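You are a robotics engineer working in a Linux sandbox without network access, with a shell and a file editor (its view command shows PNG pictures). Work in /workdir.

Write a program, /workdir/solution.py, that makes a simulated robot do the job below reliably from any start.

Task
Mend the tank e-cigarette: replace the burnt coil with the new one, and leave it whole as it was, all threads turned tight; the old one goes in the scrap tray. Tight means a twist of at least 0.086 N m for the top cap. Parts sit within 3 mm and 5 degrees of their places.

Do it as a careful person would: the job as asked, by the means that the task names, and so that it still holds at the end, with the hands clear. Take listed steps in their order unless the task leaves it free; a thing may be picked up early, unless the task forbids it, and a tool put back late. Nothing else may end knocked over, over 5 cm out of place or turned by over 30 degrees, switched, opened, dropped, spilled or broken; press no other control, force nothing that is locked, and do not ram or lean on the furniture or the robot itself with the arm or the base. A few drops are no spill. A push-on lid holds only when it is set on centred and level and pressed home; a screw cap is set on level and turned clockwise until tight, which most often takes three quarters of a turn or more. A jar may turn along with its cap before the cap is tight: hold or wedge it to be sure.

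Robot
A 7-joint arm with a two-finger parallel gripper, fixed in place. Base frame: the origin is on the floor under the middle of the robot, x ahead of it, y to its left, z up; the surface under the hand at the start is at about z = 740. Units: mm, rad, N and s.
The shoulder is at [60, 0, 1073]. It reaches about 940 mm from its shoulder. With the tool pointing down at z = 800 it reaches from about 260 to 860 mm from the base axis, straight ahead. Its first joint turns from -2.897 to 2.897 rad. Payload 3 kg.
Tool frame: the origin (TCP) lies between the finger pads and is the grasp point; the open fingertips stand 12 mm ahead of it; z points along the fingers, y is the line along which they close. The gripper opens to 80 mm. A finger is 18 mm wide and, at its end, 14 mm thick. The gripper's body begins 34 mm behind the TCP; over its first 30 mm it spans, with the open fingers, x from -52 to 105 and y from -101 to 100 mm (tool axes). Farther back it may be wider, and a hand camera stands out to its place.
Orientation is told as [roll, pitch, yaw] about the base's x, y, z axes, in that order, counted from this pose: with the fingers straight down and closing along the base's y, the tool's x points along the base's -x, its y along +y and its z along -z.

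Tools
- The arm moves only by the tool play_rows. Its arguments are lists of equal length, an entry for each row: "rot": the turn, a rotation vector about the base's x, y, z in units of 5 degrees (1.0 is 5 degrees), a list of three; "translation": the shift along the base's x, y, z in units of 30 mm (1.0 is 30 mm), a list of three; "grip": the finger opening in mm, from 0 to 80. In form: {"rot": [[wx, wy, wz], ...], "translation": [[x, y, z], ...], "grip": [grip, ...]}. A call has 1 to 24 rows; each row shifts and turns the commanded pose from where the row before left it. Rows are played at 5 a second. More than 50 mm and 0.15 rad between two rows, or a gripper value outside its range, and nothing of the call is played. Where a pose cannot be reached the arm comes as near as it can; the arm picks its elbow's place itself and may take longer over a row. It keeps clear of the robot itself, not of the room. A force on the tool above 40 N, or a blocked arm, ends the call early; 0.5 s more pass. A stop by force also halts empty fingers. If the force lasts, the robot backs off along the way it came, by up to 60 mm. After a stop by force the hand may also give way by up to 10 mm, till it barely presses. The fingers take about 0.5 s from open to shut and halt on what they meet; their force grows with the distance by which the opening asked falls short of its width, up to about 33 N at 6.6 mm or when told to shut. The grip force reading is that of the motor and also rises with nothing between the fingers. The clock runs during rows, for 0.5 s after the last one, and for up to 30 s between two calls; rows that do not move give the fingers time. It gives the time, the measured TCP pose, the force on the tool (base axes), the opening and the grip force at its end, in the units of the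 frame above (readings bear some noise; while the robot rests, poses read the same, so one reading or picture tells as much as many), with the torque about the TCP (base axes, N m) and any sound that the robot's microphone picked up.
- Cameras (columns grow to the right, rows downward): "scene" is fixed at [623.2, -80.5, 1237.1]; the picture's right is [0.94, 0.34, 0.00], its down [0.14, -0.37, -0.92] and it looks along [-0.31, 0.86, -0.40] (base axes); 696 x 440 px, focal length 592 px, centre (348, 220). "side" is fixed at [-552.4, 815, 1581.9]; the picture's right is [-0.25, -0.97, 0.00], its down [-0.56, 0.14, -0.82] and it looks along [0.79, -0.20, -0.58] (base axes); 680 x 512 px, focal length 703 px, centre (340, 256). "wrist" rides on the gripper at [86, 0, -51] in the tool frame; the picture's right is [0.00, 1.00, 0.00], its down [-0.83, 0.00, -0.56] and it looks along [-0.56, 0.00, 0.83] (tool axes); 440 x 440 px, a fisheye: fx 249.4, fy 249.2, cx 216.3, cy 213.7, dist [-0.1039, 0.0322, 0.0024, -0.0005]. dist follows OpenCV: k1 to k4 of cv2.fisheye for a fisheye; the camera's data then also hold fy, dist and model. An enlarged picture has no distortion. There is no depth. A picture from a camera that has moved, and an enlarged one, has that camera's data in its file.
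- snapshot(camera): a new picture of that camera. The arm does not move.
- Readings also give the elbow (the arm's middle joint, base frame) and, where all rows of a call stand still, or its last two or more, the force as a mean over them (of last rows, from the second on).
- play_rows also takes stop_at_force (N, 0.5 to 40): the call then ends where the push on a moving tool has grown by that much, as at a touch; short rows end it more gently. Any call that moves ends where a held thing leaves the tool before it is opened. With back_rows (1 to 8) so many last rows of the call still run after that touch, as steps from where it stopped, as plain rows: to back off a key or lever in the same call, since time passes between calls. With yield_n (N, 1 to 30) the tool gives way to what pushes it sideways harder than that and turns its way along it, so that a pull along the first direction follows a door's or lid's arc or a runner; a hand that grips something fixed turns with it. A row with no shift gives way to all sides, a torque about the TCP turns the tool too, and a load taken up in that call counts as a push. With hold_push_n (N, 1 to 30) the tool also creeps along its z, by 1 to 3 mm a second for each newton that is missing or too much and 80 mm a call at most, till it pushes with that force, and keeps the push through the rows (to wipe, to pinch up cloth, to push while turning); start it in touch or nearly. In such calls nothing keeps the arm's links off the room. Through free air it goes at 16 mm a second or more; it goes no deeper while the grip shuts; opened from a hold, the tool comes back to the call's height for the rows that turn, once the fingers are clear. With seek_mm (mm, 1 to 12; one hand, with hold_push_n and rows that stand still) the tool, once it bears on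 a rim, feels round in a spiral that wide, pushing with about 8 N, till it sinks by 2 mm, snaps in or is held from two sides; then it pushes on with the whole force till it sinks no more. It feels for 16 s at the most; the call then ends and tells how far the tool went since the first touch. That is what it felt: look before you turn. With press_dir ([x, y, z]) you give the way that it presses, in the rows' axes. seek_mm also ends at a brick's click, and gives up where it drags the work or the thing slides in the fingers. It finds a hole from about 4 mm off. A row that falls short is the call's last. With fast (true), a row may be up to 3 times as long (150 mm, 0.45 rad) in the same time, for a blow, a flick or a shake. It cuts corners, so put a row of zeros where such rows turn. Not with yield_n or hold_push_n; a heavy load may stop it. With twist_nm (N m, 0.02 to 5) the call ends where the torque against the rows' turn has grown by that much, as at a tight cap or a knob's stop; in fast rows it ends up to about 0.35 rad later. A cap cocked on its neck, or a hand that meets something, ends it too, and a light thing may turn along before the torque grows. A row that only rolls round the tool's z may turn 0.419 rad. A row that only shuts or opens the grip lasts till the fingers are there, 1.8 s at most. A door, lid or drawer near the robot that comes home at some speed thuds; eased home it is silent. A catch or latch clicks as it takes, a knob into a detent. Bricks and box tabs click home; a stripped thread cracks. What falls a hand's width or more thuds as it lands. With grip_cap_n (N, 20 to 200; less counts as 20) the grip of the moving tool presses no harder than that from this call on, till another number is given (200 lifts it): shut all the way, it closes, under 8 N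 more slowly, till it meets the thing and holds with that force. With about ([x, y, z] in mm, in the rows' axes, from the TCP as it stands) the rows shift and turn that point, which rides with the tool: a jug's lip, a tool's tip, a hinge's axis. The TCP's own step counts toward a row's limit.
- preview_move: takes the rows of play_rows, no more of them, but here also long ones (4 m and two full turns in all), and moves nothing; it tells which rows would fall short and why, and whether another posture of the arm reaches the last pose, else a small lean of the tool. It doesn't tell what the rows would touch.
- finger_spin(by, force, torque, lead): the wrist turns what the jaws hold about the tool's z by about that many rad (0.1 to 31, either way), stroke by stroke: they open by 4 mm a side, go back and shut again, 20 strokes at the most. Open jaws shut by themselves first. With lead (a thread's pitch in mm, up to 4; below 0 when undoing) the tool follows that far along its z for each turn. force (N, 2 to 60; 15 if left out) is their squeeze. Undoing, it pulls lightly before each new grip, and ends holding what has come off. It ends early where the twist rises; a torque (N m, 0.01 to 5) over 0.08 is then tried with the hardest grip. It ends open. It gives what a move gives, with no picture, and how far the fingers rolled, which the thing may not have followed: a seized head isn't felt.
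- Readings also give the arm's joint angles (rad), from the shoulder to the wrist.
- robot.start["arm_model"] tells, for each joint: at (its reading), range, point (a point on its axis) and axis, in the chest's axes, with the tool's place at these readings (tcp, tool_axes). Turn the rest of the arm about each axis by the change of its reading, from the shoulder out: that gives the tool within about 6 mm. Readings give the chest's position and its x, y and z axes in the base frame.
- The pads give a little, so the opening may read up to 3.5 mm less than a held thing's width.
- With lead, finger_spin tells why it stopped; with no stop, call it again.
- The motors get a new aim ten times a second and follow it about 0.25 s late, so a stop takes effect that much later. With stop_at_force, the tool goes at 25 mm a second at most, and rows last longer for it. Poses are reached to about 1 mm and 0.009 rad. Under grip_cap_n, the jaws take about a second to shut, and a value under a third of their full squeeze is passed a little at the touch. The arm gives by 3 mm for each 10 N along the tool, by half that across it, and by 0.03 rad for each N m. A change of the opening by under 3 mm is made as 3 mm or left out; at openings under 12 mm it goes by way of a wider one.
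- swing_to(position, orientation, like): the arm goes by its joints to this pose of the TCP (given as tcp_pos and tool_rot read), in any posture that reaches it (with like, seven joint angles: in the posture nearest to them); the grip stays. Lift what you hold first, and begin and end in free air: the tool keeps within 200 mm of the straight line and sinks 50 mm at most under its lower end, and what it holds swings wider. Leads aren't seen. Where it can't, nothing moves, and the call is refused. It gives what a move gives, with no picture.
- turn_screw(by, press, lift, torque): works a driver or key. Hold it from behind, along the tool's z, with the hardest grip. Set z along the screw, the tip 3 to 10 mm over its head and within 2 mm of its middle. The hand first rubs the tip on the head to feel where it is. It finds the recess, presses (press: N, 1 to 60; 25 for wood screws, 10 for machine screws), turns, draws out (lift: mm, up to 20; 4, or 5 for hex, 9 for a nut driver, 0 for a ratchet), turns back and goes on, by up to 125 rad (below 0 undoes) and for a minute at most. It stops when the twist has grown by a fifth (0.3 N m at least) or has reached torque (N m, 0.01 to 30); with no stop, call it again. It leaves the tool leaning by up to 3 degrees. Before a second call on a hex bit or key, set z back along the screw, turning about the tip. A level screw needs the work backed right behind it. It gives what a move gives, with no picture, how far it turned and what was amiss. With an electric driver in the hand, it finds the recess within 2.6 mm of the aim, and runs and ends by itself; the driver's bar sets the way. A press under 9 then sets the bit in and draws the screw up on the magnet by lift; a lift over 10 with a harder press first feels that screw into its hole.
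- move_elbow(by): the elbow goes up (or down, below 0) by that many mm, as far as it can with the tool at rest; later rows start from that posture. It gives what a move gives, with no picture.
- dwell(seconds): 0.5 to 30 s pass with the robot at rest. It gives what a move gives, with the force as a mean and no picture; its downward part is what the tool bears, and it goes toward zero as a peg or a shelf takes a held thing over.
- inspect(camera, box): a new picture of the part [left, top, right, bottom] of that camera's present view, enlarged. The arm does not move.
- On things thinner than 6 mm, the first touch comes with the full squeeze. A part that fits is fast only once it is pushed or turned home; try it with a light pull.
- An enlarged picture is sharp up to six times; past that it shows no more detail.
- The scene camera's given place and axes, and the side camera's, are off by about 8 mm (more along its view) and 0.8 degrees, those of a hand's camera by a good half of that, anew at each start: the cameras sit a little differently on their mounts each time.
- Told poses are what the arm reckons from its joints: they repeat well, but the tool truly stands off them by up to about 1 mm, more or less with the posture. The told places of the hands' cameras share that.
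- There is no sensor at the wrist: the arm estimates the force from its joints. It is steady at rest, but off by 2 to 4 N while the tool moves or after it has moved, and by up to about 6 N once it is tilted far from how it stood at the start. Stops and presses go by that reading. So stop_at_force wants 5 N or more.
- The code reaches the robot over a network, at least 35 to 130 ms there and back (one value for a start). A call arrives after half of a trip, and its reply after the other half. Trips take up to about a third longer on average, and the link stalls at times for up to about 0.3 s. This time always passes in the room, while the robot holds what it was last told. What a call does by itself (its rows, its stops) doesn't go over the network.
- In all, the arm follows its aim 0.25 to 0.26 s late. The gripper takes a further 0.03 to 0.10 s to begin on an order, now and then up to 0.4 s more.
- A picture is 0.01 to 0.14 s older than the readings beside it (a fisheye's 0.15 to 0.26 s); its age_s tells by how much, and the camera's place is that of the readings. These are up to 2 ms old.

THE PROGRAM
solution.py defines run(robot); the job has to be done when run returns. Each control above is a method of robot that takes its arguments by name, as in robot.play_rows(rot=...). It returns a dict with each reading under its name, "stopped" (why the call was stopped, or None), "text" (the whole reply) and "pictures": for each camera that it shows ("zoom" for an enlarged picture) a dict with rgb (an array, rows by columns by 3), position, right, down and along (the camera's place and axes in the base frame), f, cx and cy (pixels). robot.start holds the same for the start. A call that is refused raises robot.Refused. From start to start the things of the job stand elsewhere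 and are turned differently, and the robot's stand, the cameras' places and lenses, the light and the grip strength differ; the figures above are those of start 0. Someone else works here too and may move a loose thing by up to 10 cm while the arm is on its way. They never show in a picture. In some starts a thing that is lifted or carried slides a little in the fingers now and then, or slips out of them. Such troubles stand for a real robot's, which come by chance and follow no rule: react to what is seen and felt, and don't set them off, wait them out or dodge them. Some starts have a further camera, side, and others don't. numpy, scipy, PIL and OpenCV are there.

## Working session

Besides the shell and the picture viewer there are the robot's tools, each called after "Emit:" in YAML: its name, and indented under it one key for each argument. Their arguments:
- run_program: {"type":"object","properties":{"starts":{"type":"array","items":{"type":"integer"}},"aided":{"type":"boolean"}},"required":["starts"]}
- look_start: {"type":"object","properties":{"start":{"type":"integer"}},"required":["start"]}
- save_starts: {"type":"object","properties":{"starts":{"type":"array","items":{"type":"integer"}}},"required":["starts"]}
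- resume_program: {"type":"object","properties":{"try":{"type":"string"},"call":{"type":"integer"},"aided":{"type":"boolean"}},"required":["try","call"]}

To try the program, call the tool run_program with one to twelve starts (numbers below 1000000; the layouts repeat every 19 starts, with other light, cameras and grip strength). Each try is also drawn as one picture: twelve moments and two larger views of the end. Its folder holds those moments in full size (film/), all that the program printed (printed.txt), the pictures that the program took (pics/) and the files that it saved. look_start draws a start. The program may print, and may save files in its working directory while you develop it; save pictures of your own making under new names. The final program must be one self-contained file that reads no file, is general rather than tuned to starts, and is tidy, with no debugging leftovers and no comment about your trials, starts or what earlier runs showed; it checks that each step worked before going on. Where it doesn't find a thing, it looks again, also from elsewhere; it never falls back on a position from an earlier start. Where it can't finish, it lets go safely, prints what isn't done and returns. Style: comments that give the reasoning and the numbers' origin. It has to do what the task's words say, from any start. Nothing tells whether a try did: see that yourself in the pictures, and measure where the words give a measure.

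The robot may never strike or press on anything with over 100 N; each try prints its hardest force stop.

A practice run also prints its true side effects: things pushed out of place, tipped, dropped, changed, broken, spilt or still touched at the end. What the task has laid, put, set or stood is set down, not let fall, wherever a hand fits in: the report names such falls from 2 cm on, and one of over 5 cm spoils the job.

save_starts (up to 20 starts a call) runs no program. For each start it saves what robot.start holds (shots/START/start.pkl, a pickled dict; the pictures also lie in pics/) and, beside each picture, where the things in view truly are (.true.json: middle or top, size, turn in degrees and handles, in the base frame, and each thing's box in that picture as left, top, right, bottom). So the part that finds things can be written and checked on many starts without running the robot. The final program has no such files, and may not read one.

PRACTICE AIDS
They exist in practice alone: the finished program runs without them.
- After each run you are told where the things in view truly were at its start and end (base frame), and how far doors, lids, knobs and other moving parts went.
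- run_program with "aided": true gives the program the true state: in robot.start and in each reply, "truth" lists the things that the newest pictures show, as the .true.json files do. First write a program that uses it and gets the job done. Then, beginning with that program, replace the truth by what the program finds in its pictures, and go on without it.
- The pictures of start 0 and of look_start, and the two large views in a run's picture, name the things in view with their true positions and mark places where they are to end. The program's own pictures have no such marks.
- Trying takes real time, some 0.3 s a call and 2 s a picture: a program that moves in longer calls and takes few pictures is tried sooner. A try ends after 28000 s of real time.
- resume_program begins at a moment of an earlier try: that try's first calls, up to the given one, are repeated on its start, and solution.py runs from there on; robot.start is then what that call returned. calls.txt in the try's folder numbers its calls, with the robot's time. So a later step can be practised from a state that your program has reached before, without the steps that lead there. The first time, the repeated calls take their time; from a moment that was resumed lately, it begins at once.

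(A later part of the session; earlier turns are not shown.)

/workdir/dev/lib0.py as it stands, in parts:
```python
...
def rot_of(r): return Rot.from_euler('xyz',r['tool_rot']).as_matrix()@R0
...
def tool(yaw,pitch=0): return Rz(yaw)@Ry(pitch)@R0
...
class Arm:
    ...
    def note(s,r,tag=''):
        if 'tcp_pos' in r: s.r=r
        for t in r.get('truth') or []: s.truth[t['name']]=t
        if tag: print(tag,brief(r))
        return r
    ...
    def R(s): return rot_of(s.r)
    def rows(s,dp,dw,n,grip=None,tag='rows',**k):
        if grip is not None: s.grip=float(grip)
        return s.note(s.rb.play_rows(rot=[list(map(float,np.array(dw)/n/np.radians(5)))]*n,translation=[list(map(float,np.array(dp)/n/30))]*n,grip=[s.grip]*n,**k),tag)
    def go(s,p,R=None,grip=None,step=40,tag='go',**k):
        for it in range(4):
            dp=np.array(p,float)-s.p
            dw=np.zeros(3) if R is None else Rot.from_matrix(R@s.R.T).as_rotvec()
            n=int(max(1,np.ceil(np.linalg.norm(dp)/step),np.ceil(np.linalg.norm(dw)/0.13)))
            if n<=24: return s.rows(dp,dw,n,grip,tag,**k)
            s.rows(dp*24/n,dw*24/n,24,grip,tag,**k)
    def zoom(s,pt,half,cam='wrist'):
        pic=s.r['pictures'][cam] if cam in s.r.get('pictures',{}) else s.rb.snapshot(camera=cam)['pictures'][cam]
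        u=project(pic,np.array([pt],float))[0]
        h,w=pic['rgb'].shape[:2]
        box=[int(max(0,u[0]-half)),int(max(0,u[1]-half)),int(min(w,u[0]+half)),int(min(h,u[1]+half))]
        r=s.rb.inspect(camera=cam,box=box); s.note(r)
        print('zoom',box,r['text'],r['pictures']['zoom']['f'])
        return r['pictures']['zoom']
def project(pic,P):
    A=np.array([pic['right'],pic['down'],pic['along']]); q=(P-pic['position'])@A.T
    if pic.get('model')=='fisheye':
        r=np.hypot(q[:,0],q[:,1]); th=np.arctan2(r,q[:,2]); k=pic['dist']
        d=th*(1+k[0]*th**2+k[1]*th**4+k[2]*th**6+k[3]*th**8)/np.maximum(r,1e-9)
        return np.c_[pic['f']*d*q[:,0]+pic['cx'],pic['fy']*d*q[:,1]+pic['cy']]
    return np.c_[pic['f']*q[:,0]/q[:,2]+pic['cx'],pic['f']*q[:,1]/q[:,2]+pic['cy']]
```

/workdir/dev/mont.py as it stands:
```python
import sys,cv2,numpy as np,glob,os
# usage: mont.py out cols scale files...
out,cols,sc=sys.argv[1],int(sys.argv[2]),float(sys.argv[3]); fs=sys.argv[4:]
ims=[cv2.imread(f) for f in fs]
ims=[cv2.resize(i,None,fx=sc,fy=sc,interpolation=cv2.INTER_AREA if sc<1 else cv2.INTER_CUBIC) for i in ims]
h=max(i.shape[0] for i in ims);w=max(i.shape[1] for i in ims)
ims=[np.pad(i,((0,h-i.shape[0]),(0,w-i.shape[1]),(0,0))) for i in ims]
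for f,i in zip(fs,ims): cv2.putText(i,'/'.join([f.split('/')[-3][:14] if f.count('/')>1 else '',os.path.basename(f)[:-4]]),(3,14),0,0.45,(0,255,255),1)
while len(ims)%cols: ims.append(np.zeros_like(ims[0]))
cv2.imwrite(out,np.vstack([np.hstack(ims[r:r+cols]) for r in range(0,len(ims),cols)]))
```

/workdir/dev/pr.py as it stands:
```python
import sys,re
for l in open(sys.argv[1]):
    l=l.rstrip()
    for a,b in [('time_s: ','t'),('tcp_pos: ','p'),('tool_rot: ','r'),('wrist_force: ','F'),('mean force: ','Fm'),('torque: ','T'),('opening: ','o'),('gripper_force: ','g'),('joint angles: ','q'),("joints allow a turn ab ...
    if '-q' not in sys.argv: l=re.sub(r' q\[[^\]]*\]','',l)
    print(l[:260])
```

Emit:
resume_program:
  try: "006_start0"
  call: 71
  aided: true

```text
start 0: the program ran to its end; ended at 203 s after 6 calls; force stops 0; side effects: tk burnt is still touched; picture: runs/008_start0/film.png
truly, at the start (base frame, mm): tank glass middle [424.0, 566.0, 846.0], turned -45.0 degrees; new coil middle [555.0, 520.0, 747.0], turned -102.0 degrees; top cap middle [424.0, 566.0, 855.0], turned -45.0 degrees; mouthpiece middle [424.0, 566.0, 877.0], turned -45.0 degrees; scrap tray top [269.0, 721.0, 744.0], turned -45.0 degrees; returned e-cigarette middle [418.0, 572.0, 793.0], turned -45.0 degrees; coil block middle [537.0, 438.0, 748.0], turned -45.0 degrees
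truly, at the end (base frame, mm): tank glass middle [395.0, 416.0, 752.0], turned 58.0 degrees; new coil middle [555.0, 520.0, 747.0], turned -102.0 degrees; top cap middle [324.0, 466.0, 757.0], turned -147.0 degrees; mouthpiece middle [324.0, 466.0, 779.0], turned -147.0 degrees; burnt coil middle [423.0, 566.0, 864.0], turned -176.0 degrees; scrap tray top [269.0, 721.0, 744.0], turned -45.0 degrees; returned e-cigarette middle [418.0, 572.0, 811.0], turned -45.0 degrees; coil block middle [537.0, 438.0, 748.0], turned -45.0 degrees; scrap tray middle [269.0, 721.0, 751.0], turned -45.0 degrees; tank leaflet middle [575.0, 848.0, 873.0], turned -42.0 degrees
spin time_s: 201.3 | tcp_pos: [423.7, 564.1, 858.9] | tool_rot: [-0.003, 0.007, -1.489] | wrist_force: [0.6, 0.3, -0.9] | mean force: [0.59, 0.37, -1.18] | torque: [0.01, 0.11, -0.04] | opening: 22.0 | gripper_force: 0.0 | joint angles: [0.269, 0.883, 0.88, 1.679, -0.796, 0.972, -3.351] | fingers rolled: -16.581 | strokes: 6
    [('burnt', [424.0, 566.0, 846.0], -176.0, 1), ('retur', [418.0, 572.0, 793.0], -45.0, 0)]
pull time_s: 203.0 | tcp_pos: [423.2, 564.1, 884.4] | tool_rot: [-0.003, 0.007, -1.489] | wrist_force: [0.6, -0.8, -4.2] | torque: [0.13, 0.23, -0.1] | opening: 11.5 | gripper_force: 32.8 | joint angles: [0.251, 0.846, 0.909, 1.682, -0.766, 1.005, -3.363] | joints allow a turn about the tool's z of: [6.283, -0.349]
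    [('burnt', [423.0, 566.0, 864.0], -176.0, 1), ('retur', [418.0, 572.0, 811.0], -45.0, 1)]
zoom [181, 209, 255, 283] 5.68 times; it has an f, cx and cy of its own 1417.1
```

```bash
cd /workdir; python3 dev/mont.py dev/a.png 3 0.9 runs/008_start0/pics/*zoom.png
```

```text
(no output)
```

View /workdir/dev/a.png

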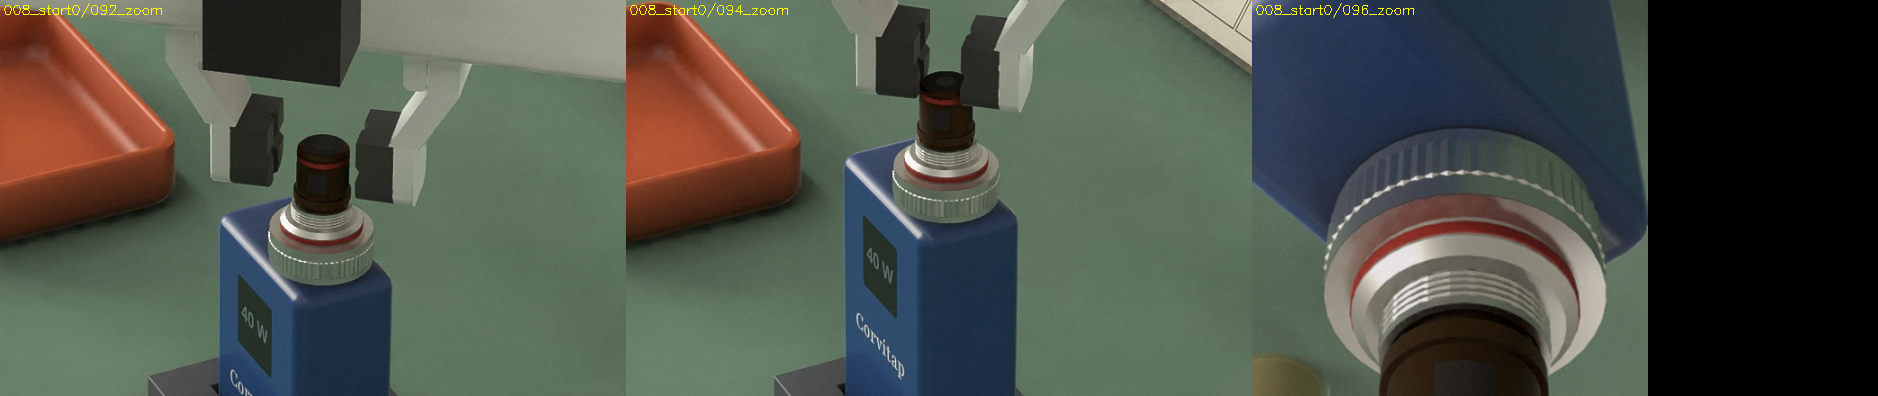

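```bash
cd /workdir; cat > dev/e5.py <<'EOF'
def tr(a,robot):
    a.note(robot.inspect(camera='scene',box=[335,265,410,340]))
    print('   ',[(n[:5],a.truth[n]['centre'],a.truth[n]['yaw'],a.truth[n]['tilt']) for n in ('burnt coil','returned e-cigarette') if n in a.truth])
def run(robot):
    a=Arm(robot); a.grip=22
    for k in range(2):
        a.go([424,565.7,855.5])
        r=a.note(robot.finger_spin(by=-28,force=25,lead=-0.5),'spin')
        tr(a,robot)
        if r['opening']<15: break
    a.grip=r['opening'] if r['opening']>15 else 0
    a.rows([0,0,25],[0,0,0],5,tag='pull')
    tr(a,robot)
    a.zoom([424,566,840],37)
EOF
cat dev/lib0.py dev/e5.py > solution.py
```

```text
(no output)
```

Emit:
resume_program:
  try: "008_start0"
  call: 72
  aided: true

```text
start 0: the program ran to its end; ended at 335 s after 10 calls; force stops 0; side effects: tk burnt is still touched; picture: runs/009_start0/film.png
truly, at the start (base frame, mm): tank glass middle [424.0, 566.0, 846.0], turned -45.0 degrees; new coil middle [555.0, 520.0, 747.0], turned -102.0 degrees; top cap middle [424.0, 566.0, 855.0], turned -45.0 degrees; mouthpiece middle [424.0, 566.0, 877.0], turned -45.0 degrees; scrap tray top [269.0, 721.0, 744.0], turned -45.0 degrees; returned e-cigarette middle [418.0, 572.0, 793.0], turned -45.0 degrees; coil block middle [537.0, 438.0, 748.0], turned -45.0 degrees
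truly, at the end (base frame, mm): tank glass middle [395.0, 416.0, 752.0], turned 58.0 degrees; new coil middle [555.0, 520.0, 747.0], turned -102.0 degrees; top cap middle [324.0, 466.0, 757.0], turned -147.0 degrees; mouthpiece middle [324.0, 466.0, 779.0], turned -147.0 degrees; burnt coil middle [424.0, 564.0, 875.0], turned -46.0 degrees; scrap tray top [269.0, 721.0, 744.0], turned -45.0 degrees; returned e-cigarette middle [418.0, 572.0, 793.0], turned -44.0 degrees; coil block middle [537.0, 438.0, 748.0], turned -45.0 degrees; scrap tray middle [269.0, 721.0, 751.0], turned -45.0 degrees; tank leaflet middle [575.0, 848.0, 873.0], turned -42.0 degrees
go time_s: 202.1 | tcp_pos: [424.3, 565.5, 855.7] | tool_rot: [-0.004, 0.007, -1.489] | wrist_force: [1.2, -0.2, -0.7] | torque: [0.11, 0.18, -0.01] | opening: 22.0 | gripper_force: 0.1 | joint angles: [0.276, 0.892, 0.874, 1.672, -0.799, 0.97, -3.351] | joints allow a turn about the tool's z of: [6.283, -0.349]
spin time_s: 276.0 | tcp_pos: [423.7, 565.7, 862.2] | tool_rot: [0.009, 0.009, -1.498] | wrist_force: [0.3, -1.0, -1.1] | mean force: [0.31, -0.98, -1.31] | torque: [0.05, 0.03, -0.1] | opening: 20.2 | gripper_force: 0.0 | joint angles: [0.274, 0.874, 0.876, 1.682, -0.801, 0.967, -3.335] | fingers rolled: -15.708 | strokes: 6
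    [('burnt', [425.0, 565.0, 847.0], 3.0, 1), ('retur', [418.0, 572.0, 793.0], -44.0, 0)]
go time_s: 277.4 | tcp_pos: [423.6, 565.3, 855.1] | tool_rot: [0.009, 0.009, -1.498] | wrist_force: [-0.1, -0.4, -0.6] | torque: [0.04, 0.11, -0.08] | opening: 23.0 | gripper_force: 0.1 | joint angles: [0.279, 0.885, 0.867, 1.681, -0.808, 0.956, -3.332] | joints allow a turn about the tool's z of: [6.283, -0.349]
spin time_s: 332.7 | tcp_pos: [424.9, 564.3, 861.3] | tool_rot: [-0.004, 0.021, -2.337] | wrist_force: [1.3, -0.1, -0.7] | torque: [0.12, 0.23, 0.11] | opening: 13.0 | gripper_force: 21.7 | joint angles: [0.354, 0.801, 0.756, 1.703, -0.682, 0.894, -2.555] | heard: pop | fingers rolled: -11.729 | strokes: 5 | stopped: it has come off its thread and is still held
    [('burnt', [424.0, 565.0, 851.0], -46.0, 1), ('retur', [418.0, 572.0, 794.0], -44.0, 1)]
pull time_s: 334.4 | tcp_pos: [424.0, 564.2, 885.6] | tool_rot: [-0.004, 0.021, -2.335] | wrist_force: [0.0, -0.5, -3.2] | torque: [0.01, 0.08, -0.05] | opening: 13.0 | gripper_force: 21.9 | joint angles: [0.333, 0.763, 0.784, 1.709, -0.653, 0.929, -2.571] | joints allow a turn about the tool's z of: [5.411, -1.222]
    [('burnt', [424.0, 564.0, 876.0], -46.0, 1), ('retur', [418.0, 572.0, 793.0], -44.0, 0)]
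zoom [178, 209, 252, 283] 5.68 times; it has an f, cx and cy of its own 1417.1
```

```bash
cd /workdir; python3 dev/mont.py dev/a.png 3 0.9 runs/009_start0/pics/*zoom.png
```

```text
(no output)
```

View /workdir/dev/a.png

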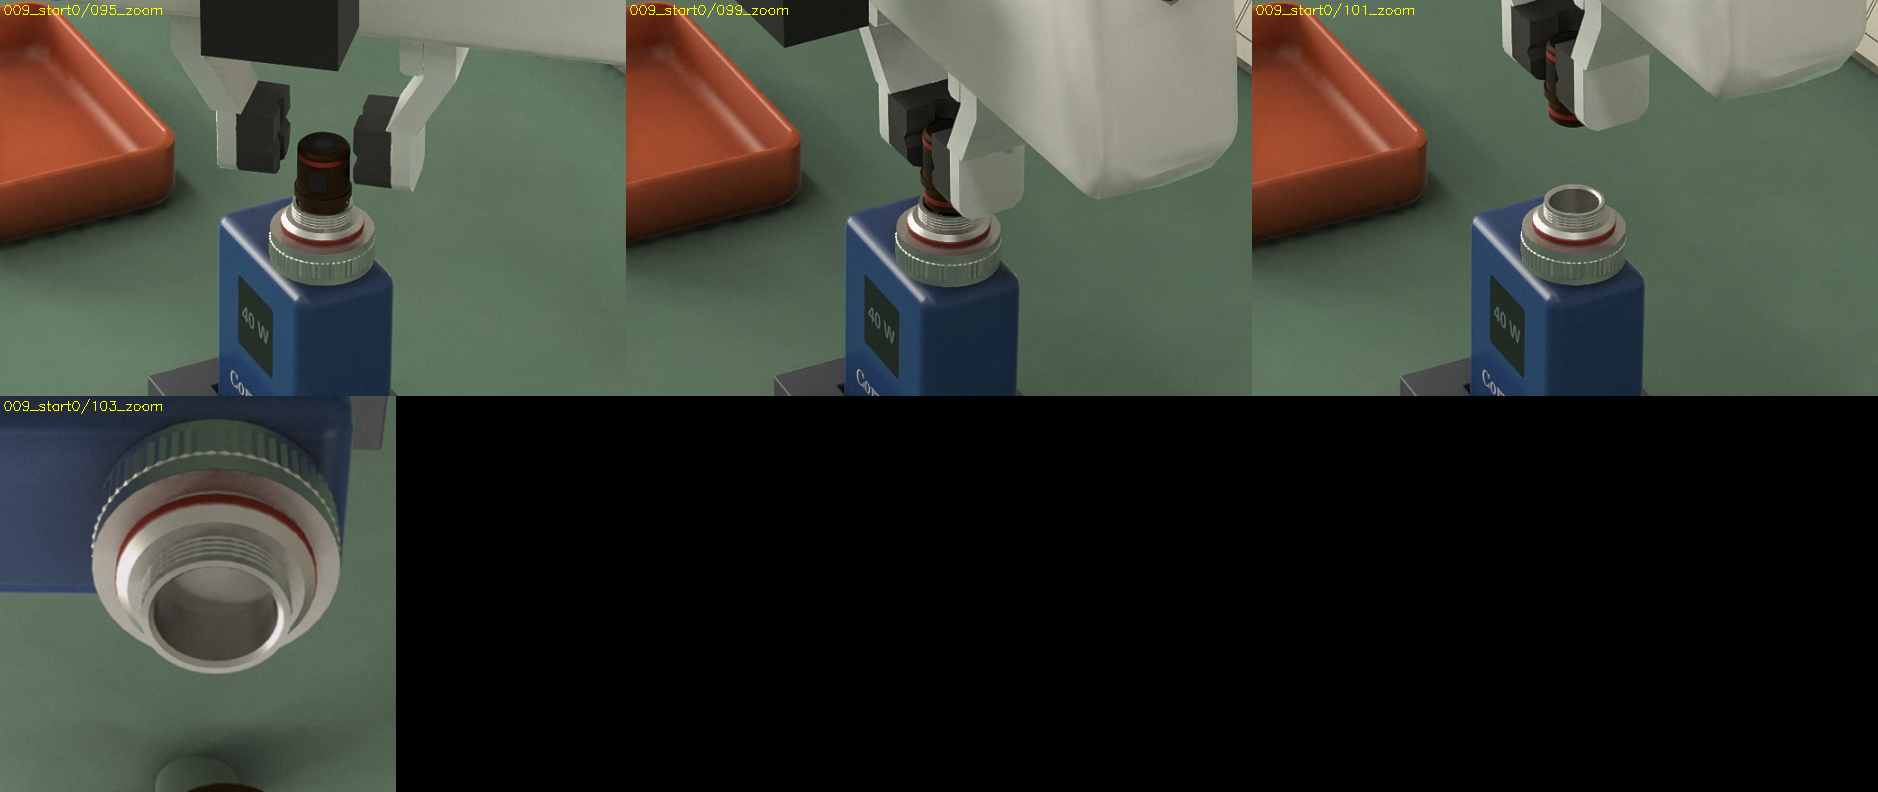

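```bash
cd /workdir; cat > dev/e5.py <<'EOF'
def tr(a,robot):
    a.note(robot.inspect(camera='scene',box=[335,265,410,340]))
    print('   ',[(n[:5],a.truth[n]['centre'],a.truth[n]['yaw'],a.truth[n]['tilt']) for n in ('burnt coil','returned e-cigarette') if n in a.truth])
def run(robot):
    a=Arm(robot); a.grip=0
    a.rows([0,0,6],[0,0,0],2,tag='pull')
    tr(a,robot)
    s=1
    for i in range(8):
        r=a.rows([0,0,0],[0,0,s*(0.5 if i==0 else 1.0)],4,tag='tw'); s=-s
        tr(a,robot)
        if r.get('heard'): break
EOF
cat dev/lib0.py dev/e5.py > solution.py
```

```text
(no output)
```

Emit:
resume_program:
  try: "006_start0"
  call: 71
  aided: true

```text
start 0: the program ran to its end; ended at 141 s after 8 calls; force stops 0; side effects: tk burnt is still touched; picture: runs/010_start0/film.png
truly, at the start (base frame, mm): tank glass middle [424.0, 566.0, 846.0], turned -45.0 degrees; new coil middle [555.0, 520.0, 747.0], turned -102.0 degrees; top cap middle [424.0, 566.0, 855.0], turned -45.0 degrees; mouthpiece middle [424.0, 566.0, 877.0], turned -45.0 degrees; scrap tray top [269.0, 721.0, 744.0], turned -45.0 degrees; returned e-cigarette middle [418.0, 572.0, 793.0], turned -45.0 degrees; coil block middle [537.0, 438.0, 748.0], turned -45.0 degrees
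truly, at the end (base frame, mm): tank glass middle [395.0, 416.0, 752.0], turned 58.0 degrees; new coil middle [555.0, 520.0, 747.0], turned -102.0 degrees; top cap middle [324.0, 466.0, 757.0], turned -147.0 degrees; mouthpiece middle [324.0, 466.0, 779.0], turned -147.0 degrees; burnt coil middle [425.0, 566.0, 852.0], turned -16.0 degrees; scrap tray top [269.0, 721.0, 744.0], turned -45.0 degrees; returned e-cigarette middle [418.0, 572.0, 794.0], turned -44.0 degrees; coil block middle [537.0, 438.0, 748.0], turned -45.0 degrees; scrap tray middle [269.0, 721.0, 751.0], turned -45.0 degrees; tank leaflet middle [575.0, 848.0, 873.0], turned -42.0 degrees
pull time_s: 136.7 | tcp_pos: [424.4, 565.6, 859.6] | tool_rot: [0.002, 0.004, 0.778] | wrist_force: [0.3, 0.0, -5.4] | torque: [0.25, 0.12, -0.15] | opening: 13.0 | gripper_force: 33.5 | joint angles: [0.813, 0.649, 0.209, 1.71, -0.173, 0.803, 0.323] | joints allow a turn about the tool's z of: [2.269, -4.363]
    [('burnt', [425.0, 566.0, 851.0], -45.0, 0), ('retur', [418.0, 572.0, 800.0], -45.0, 0)]
tw time_s: 138.2 | tcp_pos: [424.1, 565.7, 859.7] | tool_rot: [-0.002, 0.002, 1.272] | wrist_force: [0.8, -1.6, -2.2] | torque: [0.25, 0.15, -0.05] | opening: 13.0 | gripper_force: 32.9 | joint angles: [0.737, 0.66, 0.298, 1.71, -0.255, 0.81, -0.12] | joints allow a turn about the tool's z of: [2.793, -3.84]
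    [('burnt', [424.0, 566.0, 850.0], -16.0, 0), ('retur', [418.0, 572.0, 798.0], -44.0, 0)]
tw time_s: 139.7 | tcp_pos: [424.2, 565.3, 859.8] | tool_rot: [0.0, 0.001, 0.284] | wrist_force: [1.3, 0.9, -3.6] | torque: [0.0, 0.27, 0.13] | opening: 13.0 | gripper_force: 32.6 | joint angles: [0.89, 0.639, 0.122, 1.717, -0.101, 0.792, 0.775] | joints allow a turn about the tool's z of: [1.745, -4.887]
    [('burnt', [424.0, 566.0, 851.0], -73.0, 0), ('retur', [418.0, 572.0, 797.0], -46.0, 0)]
tw time_s: 141.2 | tcp_pos: [424.3, 565.7, 861.1] | tool_rot: [-0.004, -0.002, 1.274] | wrist_force: [0.4, -1.6, -1.6] | torque: [0.28, 0.17, 0.02] | opening: 13.0 | gripper_force: 33.0 | joint angles: [0.731, 0.658, 0.304, 1.712, -0.26, 0.81, -0.119] | joints allow a turn about the tool's z of: [2.793, -3.84] | heard: pop
    [('burnt', [425.0, 566.0, 852.0], -16.0, 0), ('retur', [418.0, 572.0, 794.0], -44.0, 0)]
```

```bash
cd /workdir; python3 dev/pr.py runs/010_start0/printed.txt | cut -c1-200
```

```text
pull t136.7 p[424.4,565.6,859.6] r[0.002,0.004,0.778] F[0.3,0.0,-5.4] T[0.25,0.12,-0.15] o13.0 g33.5 al[2.269,-4.363]
    [('burnt',[425.0,566.0,851.0],-45.0,0),('retur',[418.0,572.0,800.0],-45.0,0)]
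tw t138.2 p[424.1,565.7,859.7] r[-0.002,0.002,1.272] F[0.8,-1.6,-2.2] T[0.25,0.15,-0.05] o13.0 g32.9 al[2.793,-3.84]
    [('burnt',[424.0,566.0,850.0],-16.0,0),('retur',[418.0,572.0,798.0],-44.0,0)]
tw t139.7 p[424.2,565.3,859.8] r[0.0,0.001,0.284] F[1.3,0.9,-3.6] T[0.0,0.27,0.13] o13.0 g32.6 al[1.745,-4.887]
    [('burnt',[424.0,566.0,851.0],-73.0,0),('retur',[418.0,572.0,797.0],-46.0,0)]
tw t141.2 p[424.3,565.7,861.1] r[-0.004,-0.002,1.274] F[0.4,-1.6,-1.6] T[0.28,0.17,0.02] o13.0 g33.0 al[2.793,-3.84] heard: pop
    [('burnt',[425.0,566.0,852.0],-16.0,0),('retur',[418.0,572.0,794.0],-44.0,0)]
```

Emit:
save_starts:
  starts: [19,20,21,22,23,24,25,26,27,28,29,30,31,32,33,34,35,36,37,1000]

```text
shots/19: start.pkl, pics/000_scene.true.json, pics/000_wrist.true.json, pics/000_side.true.json
shots/20: start.pkl, pics/000_scene.true.json, pics/000_wrist.true.json, pics/000_side.true.json
shots/21: start.pkl, pics/000_scene.true.json, pics/000_wrist.true.json, pics/000_side.true.json
shots/22: start.pkl, pics/000_scene.true.json, pics/000_wrist.true.json, pics/000_side.true.json
shots/23: start.pkl, pics/000_scene.true.json, pics/000_wrist.true.json, pics/000_side.true.json
shots/24: start.pkl, pics/000_scene.true.json, pics/000_wrist.true.json, pics/000_side.true.json
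shots/25: start.pkl, pics/000_scene.true.json, pics/000_wrist.true.json, pics/000_side.true.json
shots/26: start.pkl, pics/000_scene.true.json, pics/000_wrist.true.json, pics/000_side.true.json
shots/27: start.pkl, pics/000_scene.true.json, pics/000_wrist.true.json, pics/000_side.true.json
shots/28: start.pkl, pics/000_scene.true.json, pics/000_wrist.true.json, pics/000_side.true.json
shots/29: start.pkl, pics/000_scene.true.json, pics/000_wrist.true.json, pics/000_side.true.json
shots/30: start.pkl, pics/000_scene.true.json, pics/000_wrist.true.json, pics/000_side.true.json
shots/31: start.pkl, pics/000_scene.true.json, pics/000_wrist.true.json, pics/000_side.true.json
shots/32: start.pkl, pics/000_scene.true.json, pics/000_wrist.true.json, pics/000_side.true.json
shots/33: start.pkl, pics/000_scene.true.json, pics/000_wrist.true.json, pics/000_side.true.json
shots/34: start.pkl, pics/000_scene.true.json, pics/000_wrist.true.json, pics/000_side.true.json
shots/35: start.pkl, pics/000_scene.true.json, pics/000_wrist.true.json, pics/000_side.true.json
shots/36: start.pkl, pics/000_scene.true.json, pics/000_wrist.true.json, pics/000_side.true.json
shots/37: start.pkl, pics/000_scene.true.json, pics/000_wrist.true.json, pics/000_side.true.json
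shots/1000: start.pkl, pics/000_scene.true.json, pics/000_wrist.true.json, pics/000_side.true.json
```

```bash
cd /workdir; python3 -c "
import pickle,json,glob,sys
sys.path.insert(0,'dev')
from lib0 import *
for i in list(range(0,38,3))+[19,20,22,23,1000]:
    s=pickle.load(open(f'shots/{i}/start.pkl','rb'))
    w=s['pictures']['wrist']; R=rot_of(s)
    th={}
    for f in glob.glob(f'shots/{i}/pics/*.true.json'):
        for t in json.load(open(f))['things']: th[t['name']]=t
    print(i,list(s['pictures']),R.T@(w['position']-s['tcp_pos']),R.T@w['along'],w['f'],w['cx'],w['cy'],w['rgb'].shape[0],w.get('model'),s['pictures']['scene']['position'],s['pictures']['scene']['f'],[(th[n].get('centre',th[n].get('top'))[:2],th[n]['yaw']) for n in ('top cap','new coil','scrap tray') if n in th])
"
```

```text
0 ['scene', 'wrist', 'side'] [ 86.406   1.227 -51.427] [-0.563 -0.001  0.827] 249.4 216.3 213.7 440 fisheye [ 623.2  -80.5 1237.1] 591.9 [([424.0, 566.0], -45.0), ([555.0, 520.0], -102.0), ([269.0, 721.0], -45.0)]
3 ['scene', 'wrist', 'side'] [ 86.502   0.498 -50.928] [-0.564  0.001  0.826] 249.4 216.3 213.7 440 fisheye [-319.9  982.9 1194.7] 568.1 [([460.0, 601.0], -45.0), ([364.0, 612.0], 73.0), ([304.0, 757.0], -45.0)]
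6 ['scene', 'wrist', 'side'] [ 86.1    -1.102 -51.198] [-0.562  0.001  0.827] 249.4 216.3 213.7 440 fisheye [ 502.3 -204.4 1157.1] 604.4 [([354.0, 636.0], -45.0), ([377.0, 453.0], -31.0), ([198.0, 792.0], -45.0)]
9 ['scene', 'wrist', 'side'] [ 86.2   1.2 -51. ] [-0.562  0.001  0.827] 249.4 216.3 213.7 440 fisheye [1109.4 -513.9 1435.5] 604.4 [([566.0, 566.0], -45.0), ([617.0, 511.0], 103.0), ([503.0, 655.0], 18.0)]
12 ['scene', 'wrist', 'side'] [ 85.8  -1.1 -51.2] [-0.564  0.     0.826] 249.4 216.3 213.7 440 fisheye [ 624.  -279.9 1069.6] 604.4 [([424.0, 566.0], -45.0), ([433.0, 397.0], 98.0), ([269.0, 721.0], -45.0)]
15 ['scene', 'wrist', 'side'] [ 84.9   0.9 -51.4] [-0.564 -0.     0.826] 249.4 216.3 213.7 440 fisheye [-387.7  505.  1174.8] 588.4 [([460.0, 460.0], -45.0), ([454.0, 383.0], 164.0), ([304.0, 615.0], -45.0)]
18 ['scene', 'wrist', 'side'] [ 86.297   1.475 -51.297] [-0.563 -0.001  0.827] 249.4 216.3 213.7 440 fisheye [ 295.8  884.7 1180.5] 516.6 [([600.0, 150.0], -90.0), ([693.0, 261.0], -127.0), ([600.0, 370.0], -90.0)]
21 ['scene', 'wrist', 'side'] [ 85.1   0.3 -51.3] [-0.561 -0.001  0.828] 249.4 216.3 213.7 440 fisheye [-337.2  639.3 1268.2] 554.6 [([460.0, 530.0], -45.0), ([454.0, 426.0], 154.0), ([304.0, 686.0], -45.0)]
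24 ['scene', 'wrist', 'side'] [ 85.4   1.  -51.3] [-0.564 -0.001  0.826] 249.4 216.3 213.7 440 fisheye [ 162.3 -472.1 1118.2] 586.7 [([600.0, 100.0], -90.0), ([625.0, -17.0], 51.0), ([686.0, 149.0], -85.0)]
27 ['scene', 'wrist', 'side'] [ 85.798   1.272 -51.2  ] [-0.564 -0.001  0.826] 249.4 216.3 213.7 440 fisheye [ 169.4 -475.5 1177.2] 526.5 [([600.0, 100.0], -90.0), ([507.0, -54.0], 58.0), ([600.0, 320.0], -90.0)]
30 ['scene', 'wrist', 'side'] [ 85.2   0.8 -51.5] [-0.562  0.     0.827] 249.4 216.3 213.7 440 fisheye [-357.4  996.  1238.2] 576.2 [([389.0, 530.0], -45.0), ([369.0, 638.0], 1.0), ([233.0, 686.0], -45.0)]
33 ['scene', 'wrist', 'side'] [ 87.697  -0.397 -51.476] [-0.56  -0.001  0.828] 249.4 216.3 213.7 440 fisheye [ 395.4 -580.  1374.1] 604.4 [([460.0, 601.0], -45.0), ([369.0, 748.0], 146.0), ([372.0, 559.0], 46.0)]
36 ['scene', 'wrist', 'side'] [ 87.      0.698 -51.001] [-0.562  0.     0.827] 249.4 216.3 213.7 440 fisheye [-511.3  413.1 1115.8] 604.4 [([354.0, 636.0], -45.0), ([332.0, 536.0], -7.0), ([198.0, 792.0], -45.0)]
19 ['scene', 'wrist', 'side'] [ 85.9    -0.698 -50.901] [-0.563 -0.002  0.827] 249.4 216.3 213.7 440 fisheye [ 555.9 -538.4 1215. ] 604.4 [([424.0, 566.0], -45.0), ([555.0, 520.0], -102.0), ([269.0, 721.0], -45.0)]
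20 ['scene', 'wrist', 'side'] [ 85.903  -1.    -51.428] [-0.563  0.001  0.827] 249.4 216.3 213.7 440 fisheye [ 945.7 -120.9 1084.5] 600.2 [([389.0, 530.0], -45.0), ([460.0, 517.0], -146.0), ([315.0, 464.0], -97.0)]
22 ['scene', 'wrist', 'side'] [ 86.4   1.4 -51.3] [-0.563  0.003  0.826] 249.4 216.3 213.7 440 fisheye [-334.5  899.9 1170.6] 556.1 [([460.0, 601.0], -45.0), ([364.0, 612.0], 73.0), ([304.0, 757.0], -45.0)]
23 ['scene', 'wrist', 'side'] [ 85.397  -0.585 -51.271] [-0.563  0.001  0.826] 249.4 216.3 213.7 440 fisheye [ 537.8  991.9 1128.9] 549.3 [([600.0, 150.0], -90.0), ([644.0, 32.0], 43.0), ([600.0, 370.0], -90.0)]
1000 ['scene', 'wrist', 'side'] [ 86.897   0.274 -51.474] [-0.561 -0.001  0.828] 249.4 216.3 213.7 440 fisheye [ 942.  -388.7 1207.1] 604.4 [([424.0, 566.0], -45.0), ([433.0, 397.0], 98.0), ([269.0, 721.0], -45.0)]
```

```bash
cd /workdir; cat > dev/kin.py <<'EOF'
import numpy as np,pickle,sys
from scipy.spatial.transform import Rotation as Rot
from scipy.optimize import least_squares
from lib0 import *
class Kin:
    def __init__(s,st):
        m=st['arm_model']; c=np.array(st['chest position'])
        s.at=np.array(m['at']); s.lo,s.hi=np.array(m['range']).T
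        s.pt=np.array(m['point'])+c; s.ax=np.array(m['axis']); s.ax/=np.linalg.norm(s.ax,axis=1)[:,None]
        s.tcp=np.array(m['tcp'])+c; s.R=np.array(m['tool_axes']).T
    def fk(s,q):
        R=np.eye(3); t=np.zeros(3); pts=[]; axs=[]
        for i in range(7):
            pts.append(R@s.pt[i]+t); axs.append(R@s.ax[i])
            r=cv2.Rodrigues(s.ax[i]*(q[i]-s.at[i]))[0]
            t=t+R@(s.pt[i]-r@s.pt[i]); R=R@r
        return R@s.tcp+t,R@s.R,np.array(pts),np.array(axs)
    def step(s,q,p,R,n=30,pull=None):
        q=q.copy()
        for _ in range(n):
            P,Q,pts,axs=s.fk(q)
            e=np.r_[(p-P)/300,cv2.Rodrigues(R@Q.T)[0].ravel()]
            J=np.vstack([np.cross(axs,P-pts).T/300,axs.T])
            Ji=J.T@np.linalg.inv(J@J.T+1e-4*np.eye(6))
            dq=Ji@e
            if pull is not None: dq+=(np.eye(7)-Ji@J)@pull(q)
            q=np.clip(q+dq*min(1,0.3/np.abs(dq).max()),s.lo,s.hi)
        return q,np.linalg.norm(e)
if __name__=='__main__':
    st=pickle.load(open('shots/0/start.pkl','rb')); k=Kin(st)
    print(k.fk(np.array([0.013,1.566,1.621,1.618,-1.564,1.618,-3.646]))[:2])
    for E in [(600,100),(566,566),(460,460)]:
        az=np.arctan2(E[1],E[0]-60)
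        for h in range(-150,151,30):
            q=np.array([az,0.5,0,1.7,0,0.9,0.]); p=np.array([*E,880.])
            yaw=np.radians(h)+np.pi if h<0 else np.radians(h)-np.pi   # tool x along h
            for t in np.linspace(0,1,20): q,e=k.step(q,p,tool(az+yaw*t),4)
            q0=q.copy()
            for t in np.linspace(0,1,20): q,e=k.step(q,p,tool(az+yaw,t*np.pi/2),4)
            P,R,pts,_=k.fk(q)
            print(E,h,'v',q0.round(2),'h',q.round(2),'err %.3f'%e,'margin %.2f'%np.minimum(q-k.lo,k.hi-q).min(),'W',pts[4].round(),'El',pts[3].round(),R[2,0].round(2))
EOF
PYTHONPATH=dev python3 dev/kin.py
```

```text
Traceback (most recent call last):
  File "/workdir/dev/kin.py", line 4, in <module>
    from lib0 import *
  File "/workdir/dev/lib0.py", line 1, in <module>
    import numpy as np, cv2, pickle
ModuleNotFoundError: No module named 'cv2'
```

```bash
cd /workdir; echo $PYTHONPATH; python3 dev/kin.py
```

```text
(array([428.721, 562.638, 891.593]), array([[-0.535,  0.845,  0.   ],
       [ 0.845,  0.535,  0.003],
       [ 0.002,  0.001, -1.   ]]))
(600, 100) -150 v [ 0.11  0.3   0.08  2.23 -0.04  0.62 -0.5 ] h [ 0.52  1.53 -0.43  0.46 -0.38  2.61 -0.78] err 0.076 margin 0.20 W [709. 282. 943.] El [ 354.  127. 1012.] 1.0
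(600, 100) -120 v [ 0.03  0.3   0.15  2.23 -0.08  0.62 -0.99] h [ 0.6   1.03 -0.14  1.34 -0.82  2.08 -0.63] err 0.000 margin 0.70 W [620. 312. 951.] El [ 324.  168. 1165.] 1.0
(600, 100) -90 v [-0.05  0.3   0.23  2.22 -0.12  0.62 -1.49] h [ 0.67  0.77 -0.11  1.84 -1.18  1.71 -0.52] err 0.000 margin 0.96 W [519. 295. 956.] El [ 284.  165. 1243.] 1.0
(600, 100) -60 v [-0.13  0.31  0.31  2.22 -0.16  0.63 -1.98] h [ 0.63  0.57 -0.08  2.22 -1.69  1.48 -0.35] err 0.000 margin 0.82 W [443. 238. 963.] El [ 257.  137. 1294.] 1.0
(600, 100) -30 v [-0.21  0.32  0.39  2.22 -0.2   0.63 -2.48] h [ 0.53  0.44 -0.09  2.47 -2.34  1.39 -0.13] err 0.000 margin 0.52 W [401. 158. 967.] El [ 245.   99. 1323.] 1.0
(600, 100) 0 v [ 1.41  0.9  -1.3   2.14  1.08  1.03  2.08] h [ 1.74  1.34 -1.14  2.6   2.86  1.05  1.06] err 0.844 margin 0.00 W [365. 115. 938.] El [  81.  323. 1113.] 0.75
(600, 100) 30 v [ 0.95  0.41 -0.76  2.21  0.45  0.68  2.08] h [ 0.52  0.51 -0.54  2.5   2.5   1.58  0.31] err 0.000 margin 0.36 W [425. -14. 964.] El [ 269.   70. 1314.] 1.0
(600, 100) 60 v [ 0.5   0.31 -0.31  2.22  0.16  0.63  1.98] h [-0.27  0.57  0.08  2.22  1.69  1.48  0.35] err 0.000 margin 0.82 W [503. -85. 963.] El [ 293.  -57. 1294.] 1.0
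(600, 100) 90 v [ 0.42  0.3  -0.23  2.22  0.12  0.62  1.49] h [-0.3   0.77  0.11  1.84  1.18  1.71  0.52] err 0.000 margin 0.96 W [ 594. -112.  956.] El [ 329.  -74. 1243.] 1.0
(600, 100) 120 v [ 0.34  0.3  -0.15  2.23  0.08  0.62  0.99] h [-0.23  1.03  0.14  1.34  0.82  2.08  0.63] err 0.000 margin 0.70 W [695. -91. 951.] El [ 367.  -62. 1165.] 1.0
(600, 100) 150 v [ 0.26  0.3  -0.08  2.23  0.04  0.62  0.5 ] h [-0.15  1.52  0.42  0.46  0.39  2.61  0.77] err 0.074 margin 0.20 W [767. -31. 943.] El [ 381.  -13. 1013.] 1.0
(566, 566) -150 v [ 0.78  0.89  0.09  1.2  -0.08  1.05 -0.49] h [ 1.14  1.36 -0.41  0.57 -0.12  2.31 -0.67] err 0.723 margin 0.37 W [ 436.  610. 1021.] El [ 225.  282. 1067.] 0.91
(566, 566) -120 v [ 0.72  0.9   0.18  1.2  -0.16  1.05 -0.97] h [ 1.34  1.53 -0.83  0.54 -0.18  2.04 -1.14] err 0.486 margin 0.20 W [365. 641. 961.] El [ 191.  296. 1030.] 0.96
(566, 566) -90 v [ 0.67  0.91  0.26  1.2  -0.24  1.06 -1.46] h [ 1.22  1.67 -0.54  0.28 -0.92  1.78 -1.23] err 0.033 margin 0.06 W [348. 635. 909.] El [204. 274. 971.] 1.0
(566, 566) -60 v [ 0.61  0.92  0.35  1.2  -0.32  1.07 -1.95] h [ 1.39  1.04 -0.42  1.43 -1.49  1.16 -0.69] err 0.000 margin 0.69 W [352. 553. 948.] El [ 150.  299. 1169.] 1.0
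(566, 566) -30 v [ 0.56  0.94  0.44  1.19 -0.4   1.09 -2.44] h [ 1.42  0.9  -0.52  1.7  -2.18  0.88 -0.2 ] err 0.000 margin 0.68 W [375. 484. 966.] El [ 145.  282. 1213.] 1.0
(566, 566) 0 v [ 1.45  1.24 -1.12  1.14  1.07  1.33  2.08] h [ 1.88  1.43 -1.18  1.81  2.86  0.79  0.96] err 0.692 margin 0.00 W [377. 448. 935.] El [  35.  325. 1086.] 0.81
(566, 566) 30 v [ 1.29  1.04 -0.73  1.17  0.68  1.16  2.08] h [ 1.11  0.87 -0.45  1.78  2.59  1.27  0.57] err 0.000 margin 0.27 W [477. 373. 954.] El [ 220.  243. 1221.] 1.0
(566, 566) 60 v [ 1.07  0.92 -0.35  1.2   0.32  1.07  1.95] h [0.3  1.04 0.42 1.43 1.49 1.16 0.69] err 0.000 margin 0.69 W [577. 352. 948.] El [ 347.  123. 1169.] 1.0
(566, 566) 90 v [ 1.02  0.91 -0.26  1.2   0.24  1.06  1.46] h [0.46 1.68 0.54 0.25 0.91 1.79 1.24] err 0.031 margin 0.04 W [658. 356. 909.] El [314. 175. 967.] 1.0
(566, 566) 120 v [ 0.96  0.9  -0.18  1.2   0.16  1.05  0.97] h [0.34 1.53 0.85 0.53 0.17 2.04 1.14] err 0.485 margin 0.19 W [663. 375. 961.] El [ 339.  163. 1030.] 0.96
(566, 566) 150 v [ 0.9   0.89 -0.09  1.2   0.08  1.05  0.49] h [0.54 1.36 0.42 0.57 0.11 2.31 0.67] err 0.723 margin 0.37 W [ 624.  442. 1021.] El [ 321.  196. 1066.] 0.91
(460, 460) -150 v [ 0.77  0.44  0.09  1.99 -0.06  0.71 -0.49] h [ 1.16  1.64 -0.62  0.22 -0.18  2.64 -0.85] err 0.230 margin 0.09 W [385. 625. 957.] El [227. 266. 986.] 0.99
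(460, 460) -120 v [ 0.68  0.44  0.18  1.99 -0.12  0.71 -0.97] h [ 1.27  1.28 -0.22  0.9  -0.85  2.16 -0.84] err 0.000 margin 0.45 W [331. 634. 939.] El [ 173.  306. 1086.] 1.0
(460, 460) -90 v [ 0.6   0.45  0.27  1.99 -0.18  0.72 -1.45] h [ 1.36  0.9  -0.18  1.61 -1.18  1.69 -0.65] err 0.000 margin 0.83 W [269. 556. 950.] El [ 138.  288. 1206.] 1.0
(460, 460) -60 v [ 0.51  0.47  0.36  1.99 -0.24  0.73 -1.94] h [ 1.34  0.68 -0.18  2.03 -1.68  1.4  -0.43] err 0.000 margin 1.01 W [250. 464. 960.] El [ 132.  251. 1269.] 1.0
(460, 460) -30 v [ 0.42  0.48  0.45  1.99 -0.3   0.74 -2.42] h [ 1.23  0.54 -0.17  2.28 -2.35  1.28 -0.17] err 0.000 margin 0.52 W [269. 379. 967.] El [ 150.  214. 1303.] 1.0
(460, 460) 0 v [ 1.93  1.01 -1.25  1.91  1.1   1.13  2.08] h [ 2.29  1.42 -1.17  2.39  2.86  0.98  1.09] err 0.788 margin 0.00 W [266. 331. 932.] El [ -91.  289. 1089.] 0.77
(460, 460) 30 v [ 1.55  0.58 -0.74  1.97  0.54  0.8   2.08] h [ 1.13  0.58 -0.45  2.32  2.52  1.48  0.37] err 0.000 margin 0.34 W [390. 263. 962.] El [ 194.  197. 1296.] 1.0
(460, 460) 60 v [ 1.2   0.47 -0.36  1.99  0.24  0.73  1.94] h [0.37 0.68 0.18 2.03 1.68 1.4  0.43] err 0.000 margin 1.01 W [493. 252. 960.] El [ 299.  107. 1269.] 1.0
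(460, 460) 90 v [ 1.11  0.45 -0.27  1.99  0.18  0.72  1.45] h [0.35 0.9  0.18 1.61 1.18 1.69 0.65] err 0.000 margin 0.83 W [581. 284. 950.] El [ 334.  117. 1206.] 1.0
(460, 460) 120 v [ 1.03  0.44 -0.18  1.99  0.12  0.71  0.97] h [0.44 1.28 0.22 0.9  0.85 2.16 0.84] err 0.000 margin 0.45 W [651. 356. 939.] El [ 347.  154. 1086.] 1.0
(460, 460) 150 v [ 0.94  0.44 -0.09  1.99  0.06  0.71  0.49] h [0.55 1.64 0.64 0.22 0.17 2.64 0.85] err 0.229 margin 0.09 W [634. 409. 956.] El [300. 203. 986.] 0.99/workdir/dev/kin.py:27: RuntimeWarning: divide by zero encountered in scalar divide
  q=np.clip(q+dq*min(1,0.3/np.abs(dq).max()),s.lo,s.hi)
```

```bash
cd /workdir; cat > dev/e6.py <<'EOF'
def run(robot):
    a=Arm(robot)
    sc=robot.start['pictures']['scene']
    P=np.array([380,400,1000.])
    v=P-sc['position']; azv=np.arctan2(v[1],v[0]); el=np.arctan2(-v[2],np.hypot(v[0],v[1]))
    out=[]
    # look at the hand square on from three sides
    def shot():
        u=project(sc,(a.p-a.R[:,2]*60)[None])[0]
        z=robot.inspect(camera='scene',box=[int(u[0]-150),int(max(0,u[1]-110)),int(u[0]+150),int(u[1]+90)])['pictures']['zoom']
        out.append((a.p,a.R,a.r['opening'],z))
    a.go(P,tool(azv-1.57),grip=30); shot()
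    a.go(P,tool(azv),grip=30); shot()
    a.go(P,tool(azv,-0.45),grip=30); shot()
    a.go(P,tool(azv),grip=30)
    a.go(P,Rot.from_rotvec(np.array([-np.sin(azv),np.cos(azv),0])*el).as_matrix()@tool(azv-1.57),grip=80); shot()
    a.go(P,tool(0.7),grip=80)
    for g in (80,40,0):
        a.rows([0,0,0],[0,0,0],1,grip=g)
        w=robot.snapshot(camera='wrist')['pictures']['wrist']; out.append((a.p,a.R,a.r['opening'],w))
        for sg in (-1,1):
            z=a.zoom(a.p+a.R@np.array([0,sg*(g/2+4),0]),40); out.append((a.p,a.R,a.r['opening'],z))
    pickle.dump(out,open('hand.pkl','wb'))
EOF
cat dev/lib0.py dev/e6.py > solution.py
```

```text
(no output)
```

Emit:
run_program:
  starts: [0]
  aided: true

```text
start 0: the program ran to its end; ended at 17 s after 28 calls; force stops 0; side effects: none; picture: runs/012_start0/film.png
truly, at the start (base frame, mm): tank glass middle [424.0, 566.0, 846.0], turned -45.0 degrees; new coil middle [555.0, 520.0, 747.0], turned -102.0 degrees; top cap middle [424.0, 566.0, 855.0], turned -45.0 degrees; mouthpiece middle [424.0, 566.0, 877.0], turned -45.0 degrees; scrap tray top [269.0, 721.0, 744.0], turned -45.0 degrees; returned e-cigarette middle [418.0, 572.0, 793.0], turned -45.0 degrees; coil block middle [537.0, 438.0, 748.0], turned -45.0 degrees
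truly, at the end (base frame, mm): tank glass middle [424.0, 566.0, 846.0], turned -45.0 degrees; new coil middle [555.0, 520.0, 747.0], turned -102.0 degrees; top cap middle [424.0, 566.0, 855.0], turned -45.0 degrees; mouthpiece middle [424.0, 566.0, 877.0], turned -45.0 degrees; scrap tray top [269.0, 721.0, 744.0], turned -45.0 degrees; returned e-cigarette middle [418.0, 572.0, 793.0], turned -45.0 degrees; coil block middle [537.0, 438.0, 748.0], turned -45.0 degrees; scrap tray middle [269.0, 721.0, 751.0], turned -45.0 degrees
low a turn about the tool's z of: [3.665, -1.92]
go time_s: 7.7 | tcp_pos: [380.6, 399.9, 1000.1] | tool_rot: [-0.001, -0.004, 2.037] | wrist_force: [0.4, -0.4, -2.2] | torque: [0.08, -0.04, -0.06] | opening: 30.2 | gripper_force: 0.1 | joint angles: [1.012, -0.019, -0.117, 2.288, 0.002, 0.869, -1.143] | joints allow a turn about the tool's z of: [3.142, -2.443]
go time_s: 10.9 | tcp_pos: [379.5, 399.9, 999.2] | tool_rot: [-0.41, 0.003, 0.464] | wrist_force: [0.5, -3.0, -0.5] | torque: [0.24, 0.1, 0.12] | opening: 79.9 | gripper_force: 0.1 | joint angles: [1.033, 0.096, -0.024, 2.124, -0.375, 1.171, 0.735] | joints allow a turn about the tool's z of: [1.222, -4.363]
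go time_s: 12.4 | tcp_pos: [380.5, 400.6, 1000.8] | tool_rot: [0.0, -0.003, 0.707] | wrist_force: [1.2, -1.0, -0.7] | torque: [0.06, 0.19, 0.0] | opening: 79.9 | gripper_force: 0.0 | joint angles: [0.956, -0.017, -0.059, 2.286, -0.002, 0.869, 0.19] | joints allow a turn about the tool's z of: [1.745, -3.84]
rows time_s: 13.2 | tcp_pos: [380.7, 400.4, 1001.2] | tool_rot: [0.002, -0.005, 0.705] | wrist_force: [0.8, -1.5, -1.4] | mean force: [0.82, -1.52, -1.42] | torque: [0.07, 0.15, 0.03] | opening: 79.9 | gripper_force: 0.1 | joint angles: [0.955, -0.019, -0.059, 2.286, -0.002, 0.869, 0.19] | joints allow a turn about the tool's z of: [1.745, -3.84]
zoom [71, 272, 151, 352] 3.18 times; it has an f, cx and cy of its own 794.2
zoom [278, 273, 358, 353] 3.25 times; it has an f, cx and cy of its own 809.8
rows time_s: 14.7 | tcp_pos: [380.7, 400.4, 1001.1] | tool_rot: [0.002, -0.005, 0.705] | wrist_force: [0.8, -1.5, -1.5] | mean force: [0.77, -1.52, -1.45] | torque: [0.07, 0.14, 0.03] | opening: 40.0 | gripper_force: 0.0 | joint angles: [0.955, -0.019, -0.059, 2.286, -0.002, 0.869, 0.19] | joints allow a turn about the tool's z of: [1.745, -3.84]
zoom [115, 277, 195, 357] 3.66 times; it has an f, cx and cy of its own 914.0
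zoom [234, 278, 314, 358] 3.68 times; it has an f, cx and cy of its own 917.2
rows time_s: 16.3 | tcp_pos: [380.7, 400.4, 1001.1] | tool_rot: [0.002, -0.005, 0.705] | wrist_force: [0.7, -1.4, -1.4] | mean force: [0.8, -1.51, -1.46] | torque: [0.05, 0.14, 0.03] | opening: 0.0 | gripper_force: 25.8 | joint angles: [0.955, -0.019, -0.059, 2.286, -0.002, 0.869, 0.192] | joints allow a turn about the tool's z of: [1.745, -3.84]
zoom [164, 280, 244, 360] 4.02 times; it has an f, cx and cy of its own 1003.6
zoom [184, 280, 264, 360] 4.06 times; it has an f, cx and cy of its own 1011.4
```

```bash
cd /workdir; ls runs/011_start0; cat > dev/v1.py <<'EOF'
from lib0 import *
out=pickle.load(open('runs/011_start0/hand.pkl','rb'))
def box(im,pic,p,R,lo,hi,col):
    c=np.array([[x,y,z] for x in (lo[0],hi[0]) for y in (lo[1],hi[1]) for z in (lo[2],hi[2])],float)
    u=project(pic,c@R.T+p)
    for i in range(8):
        for b in (1,2,4):
            if i&b==0: cv2.line(im,tuple(u[i].round().astype(int)),tuple(u[i|b].round().astype(int)),col,1,cv2.LINE_AA)
ims=[]
for p,R,o,z in out[:4]:
    im=np.ascontiguousarray(z['rgb'][:,:,::-1])
    box(im,z,p,R,(-32,-101,-105),(32,100,-34),(0,0,255))
    box(im,z,p,R,(-52,-22,-78),(-28,22,-34),(0,255,0))
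    box(im,z,p,R,(67,-20,-75),(105,20,-34),(255,0,0))
    box(im,z,p,R,(-9,o/2,-12),(9,o/2+14,12),(0,255,255))
    box(im,z,p,R,(-9,-o/2-14,-12),(9,-o/2,12),(0,255,255))
    ims.append(im)
cv2.imwrite('dev/a.png',np.vstack([np.hstack(ims[:2]),np.hstack(ims[2:])]))
EOF
python3 dev/v1.py
```

```text
ls: cannot access 'runs/011_start0': No such file or directory
Traceback (most recent call last):
  File "/workdir/dev/v1.py", line 2, in <module>
    out=pickle.load(open('runs/011_start0/hand.pkl','rb'))
                    ~~~~^^^^^^^^^^^^^^^^^^^^^^^^^^^^^^^^^
FileNotFoundError: [Errno 2] No such file or directory: 'runs/011_start0/hand.pkl'
```

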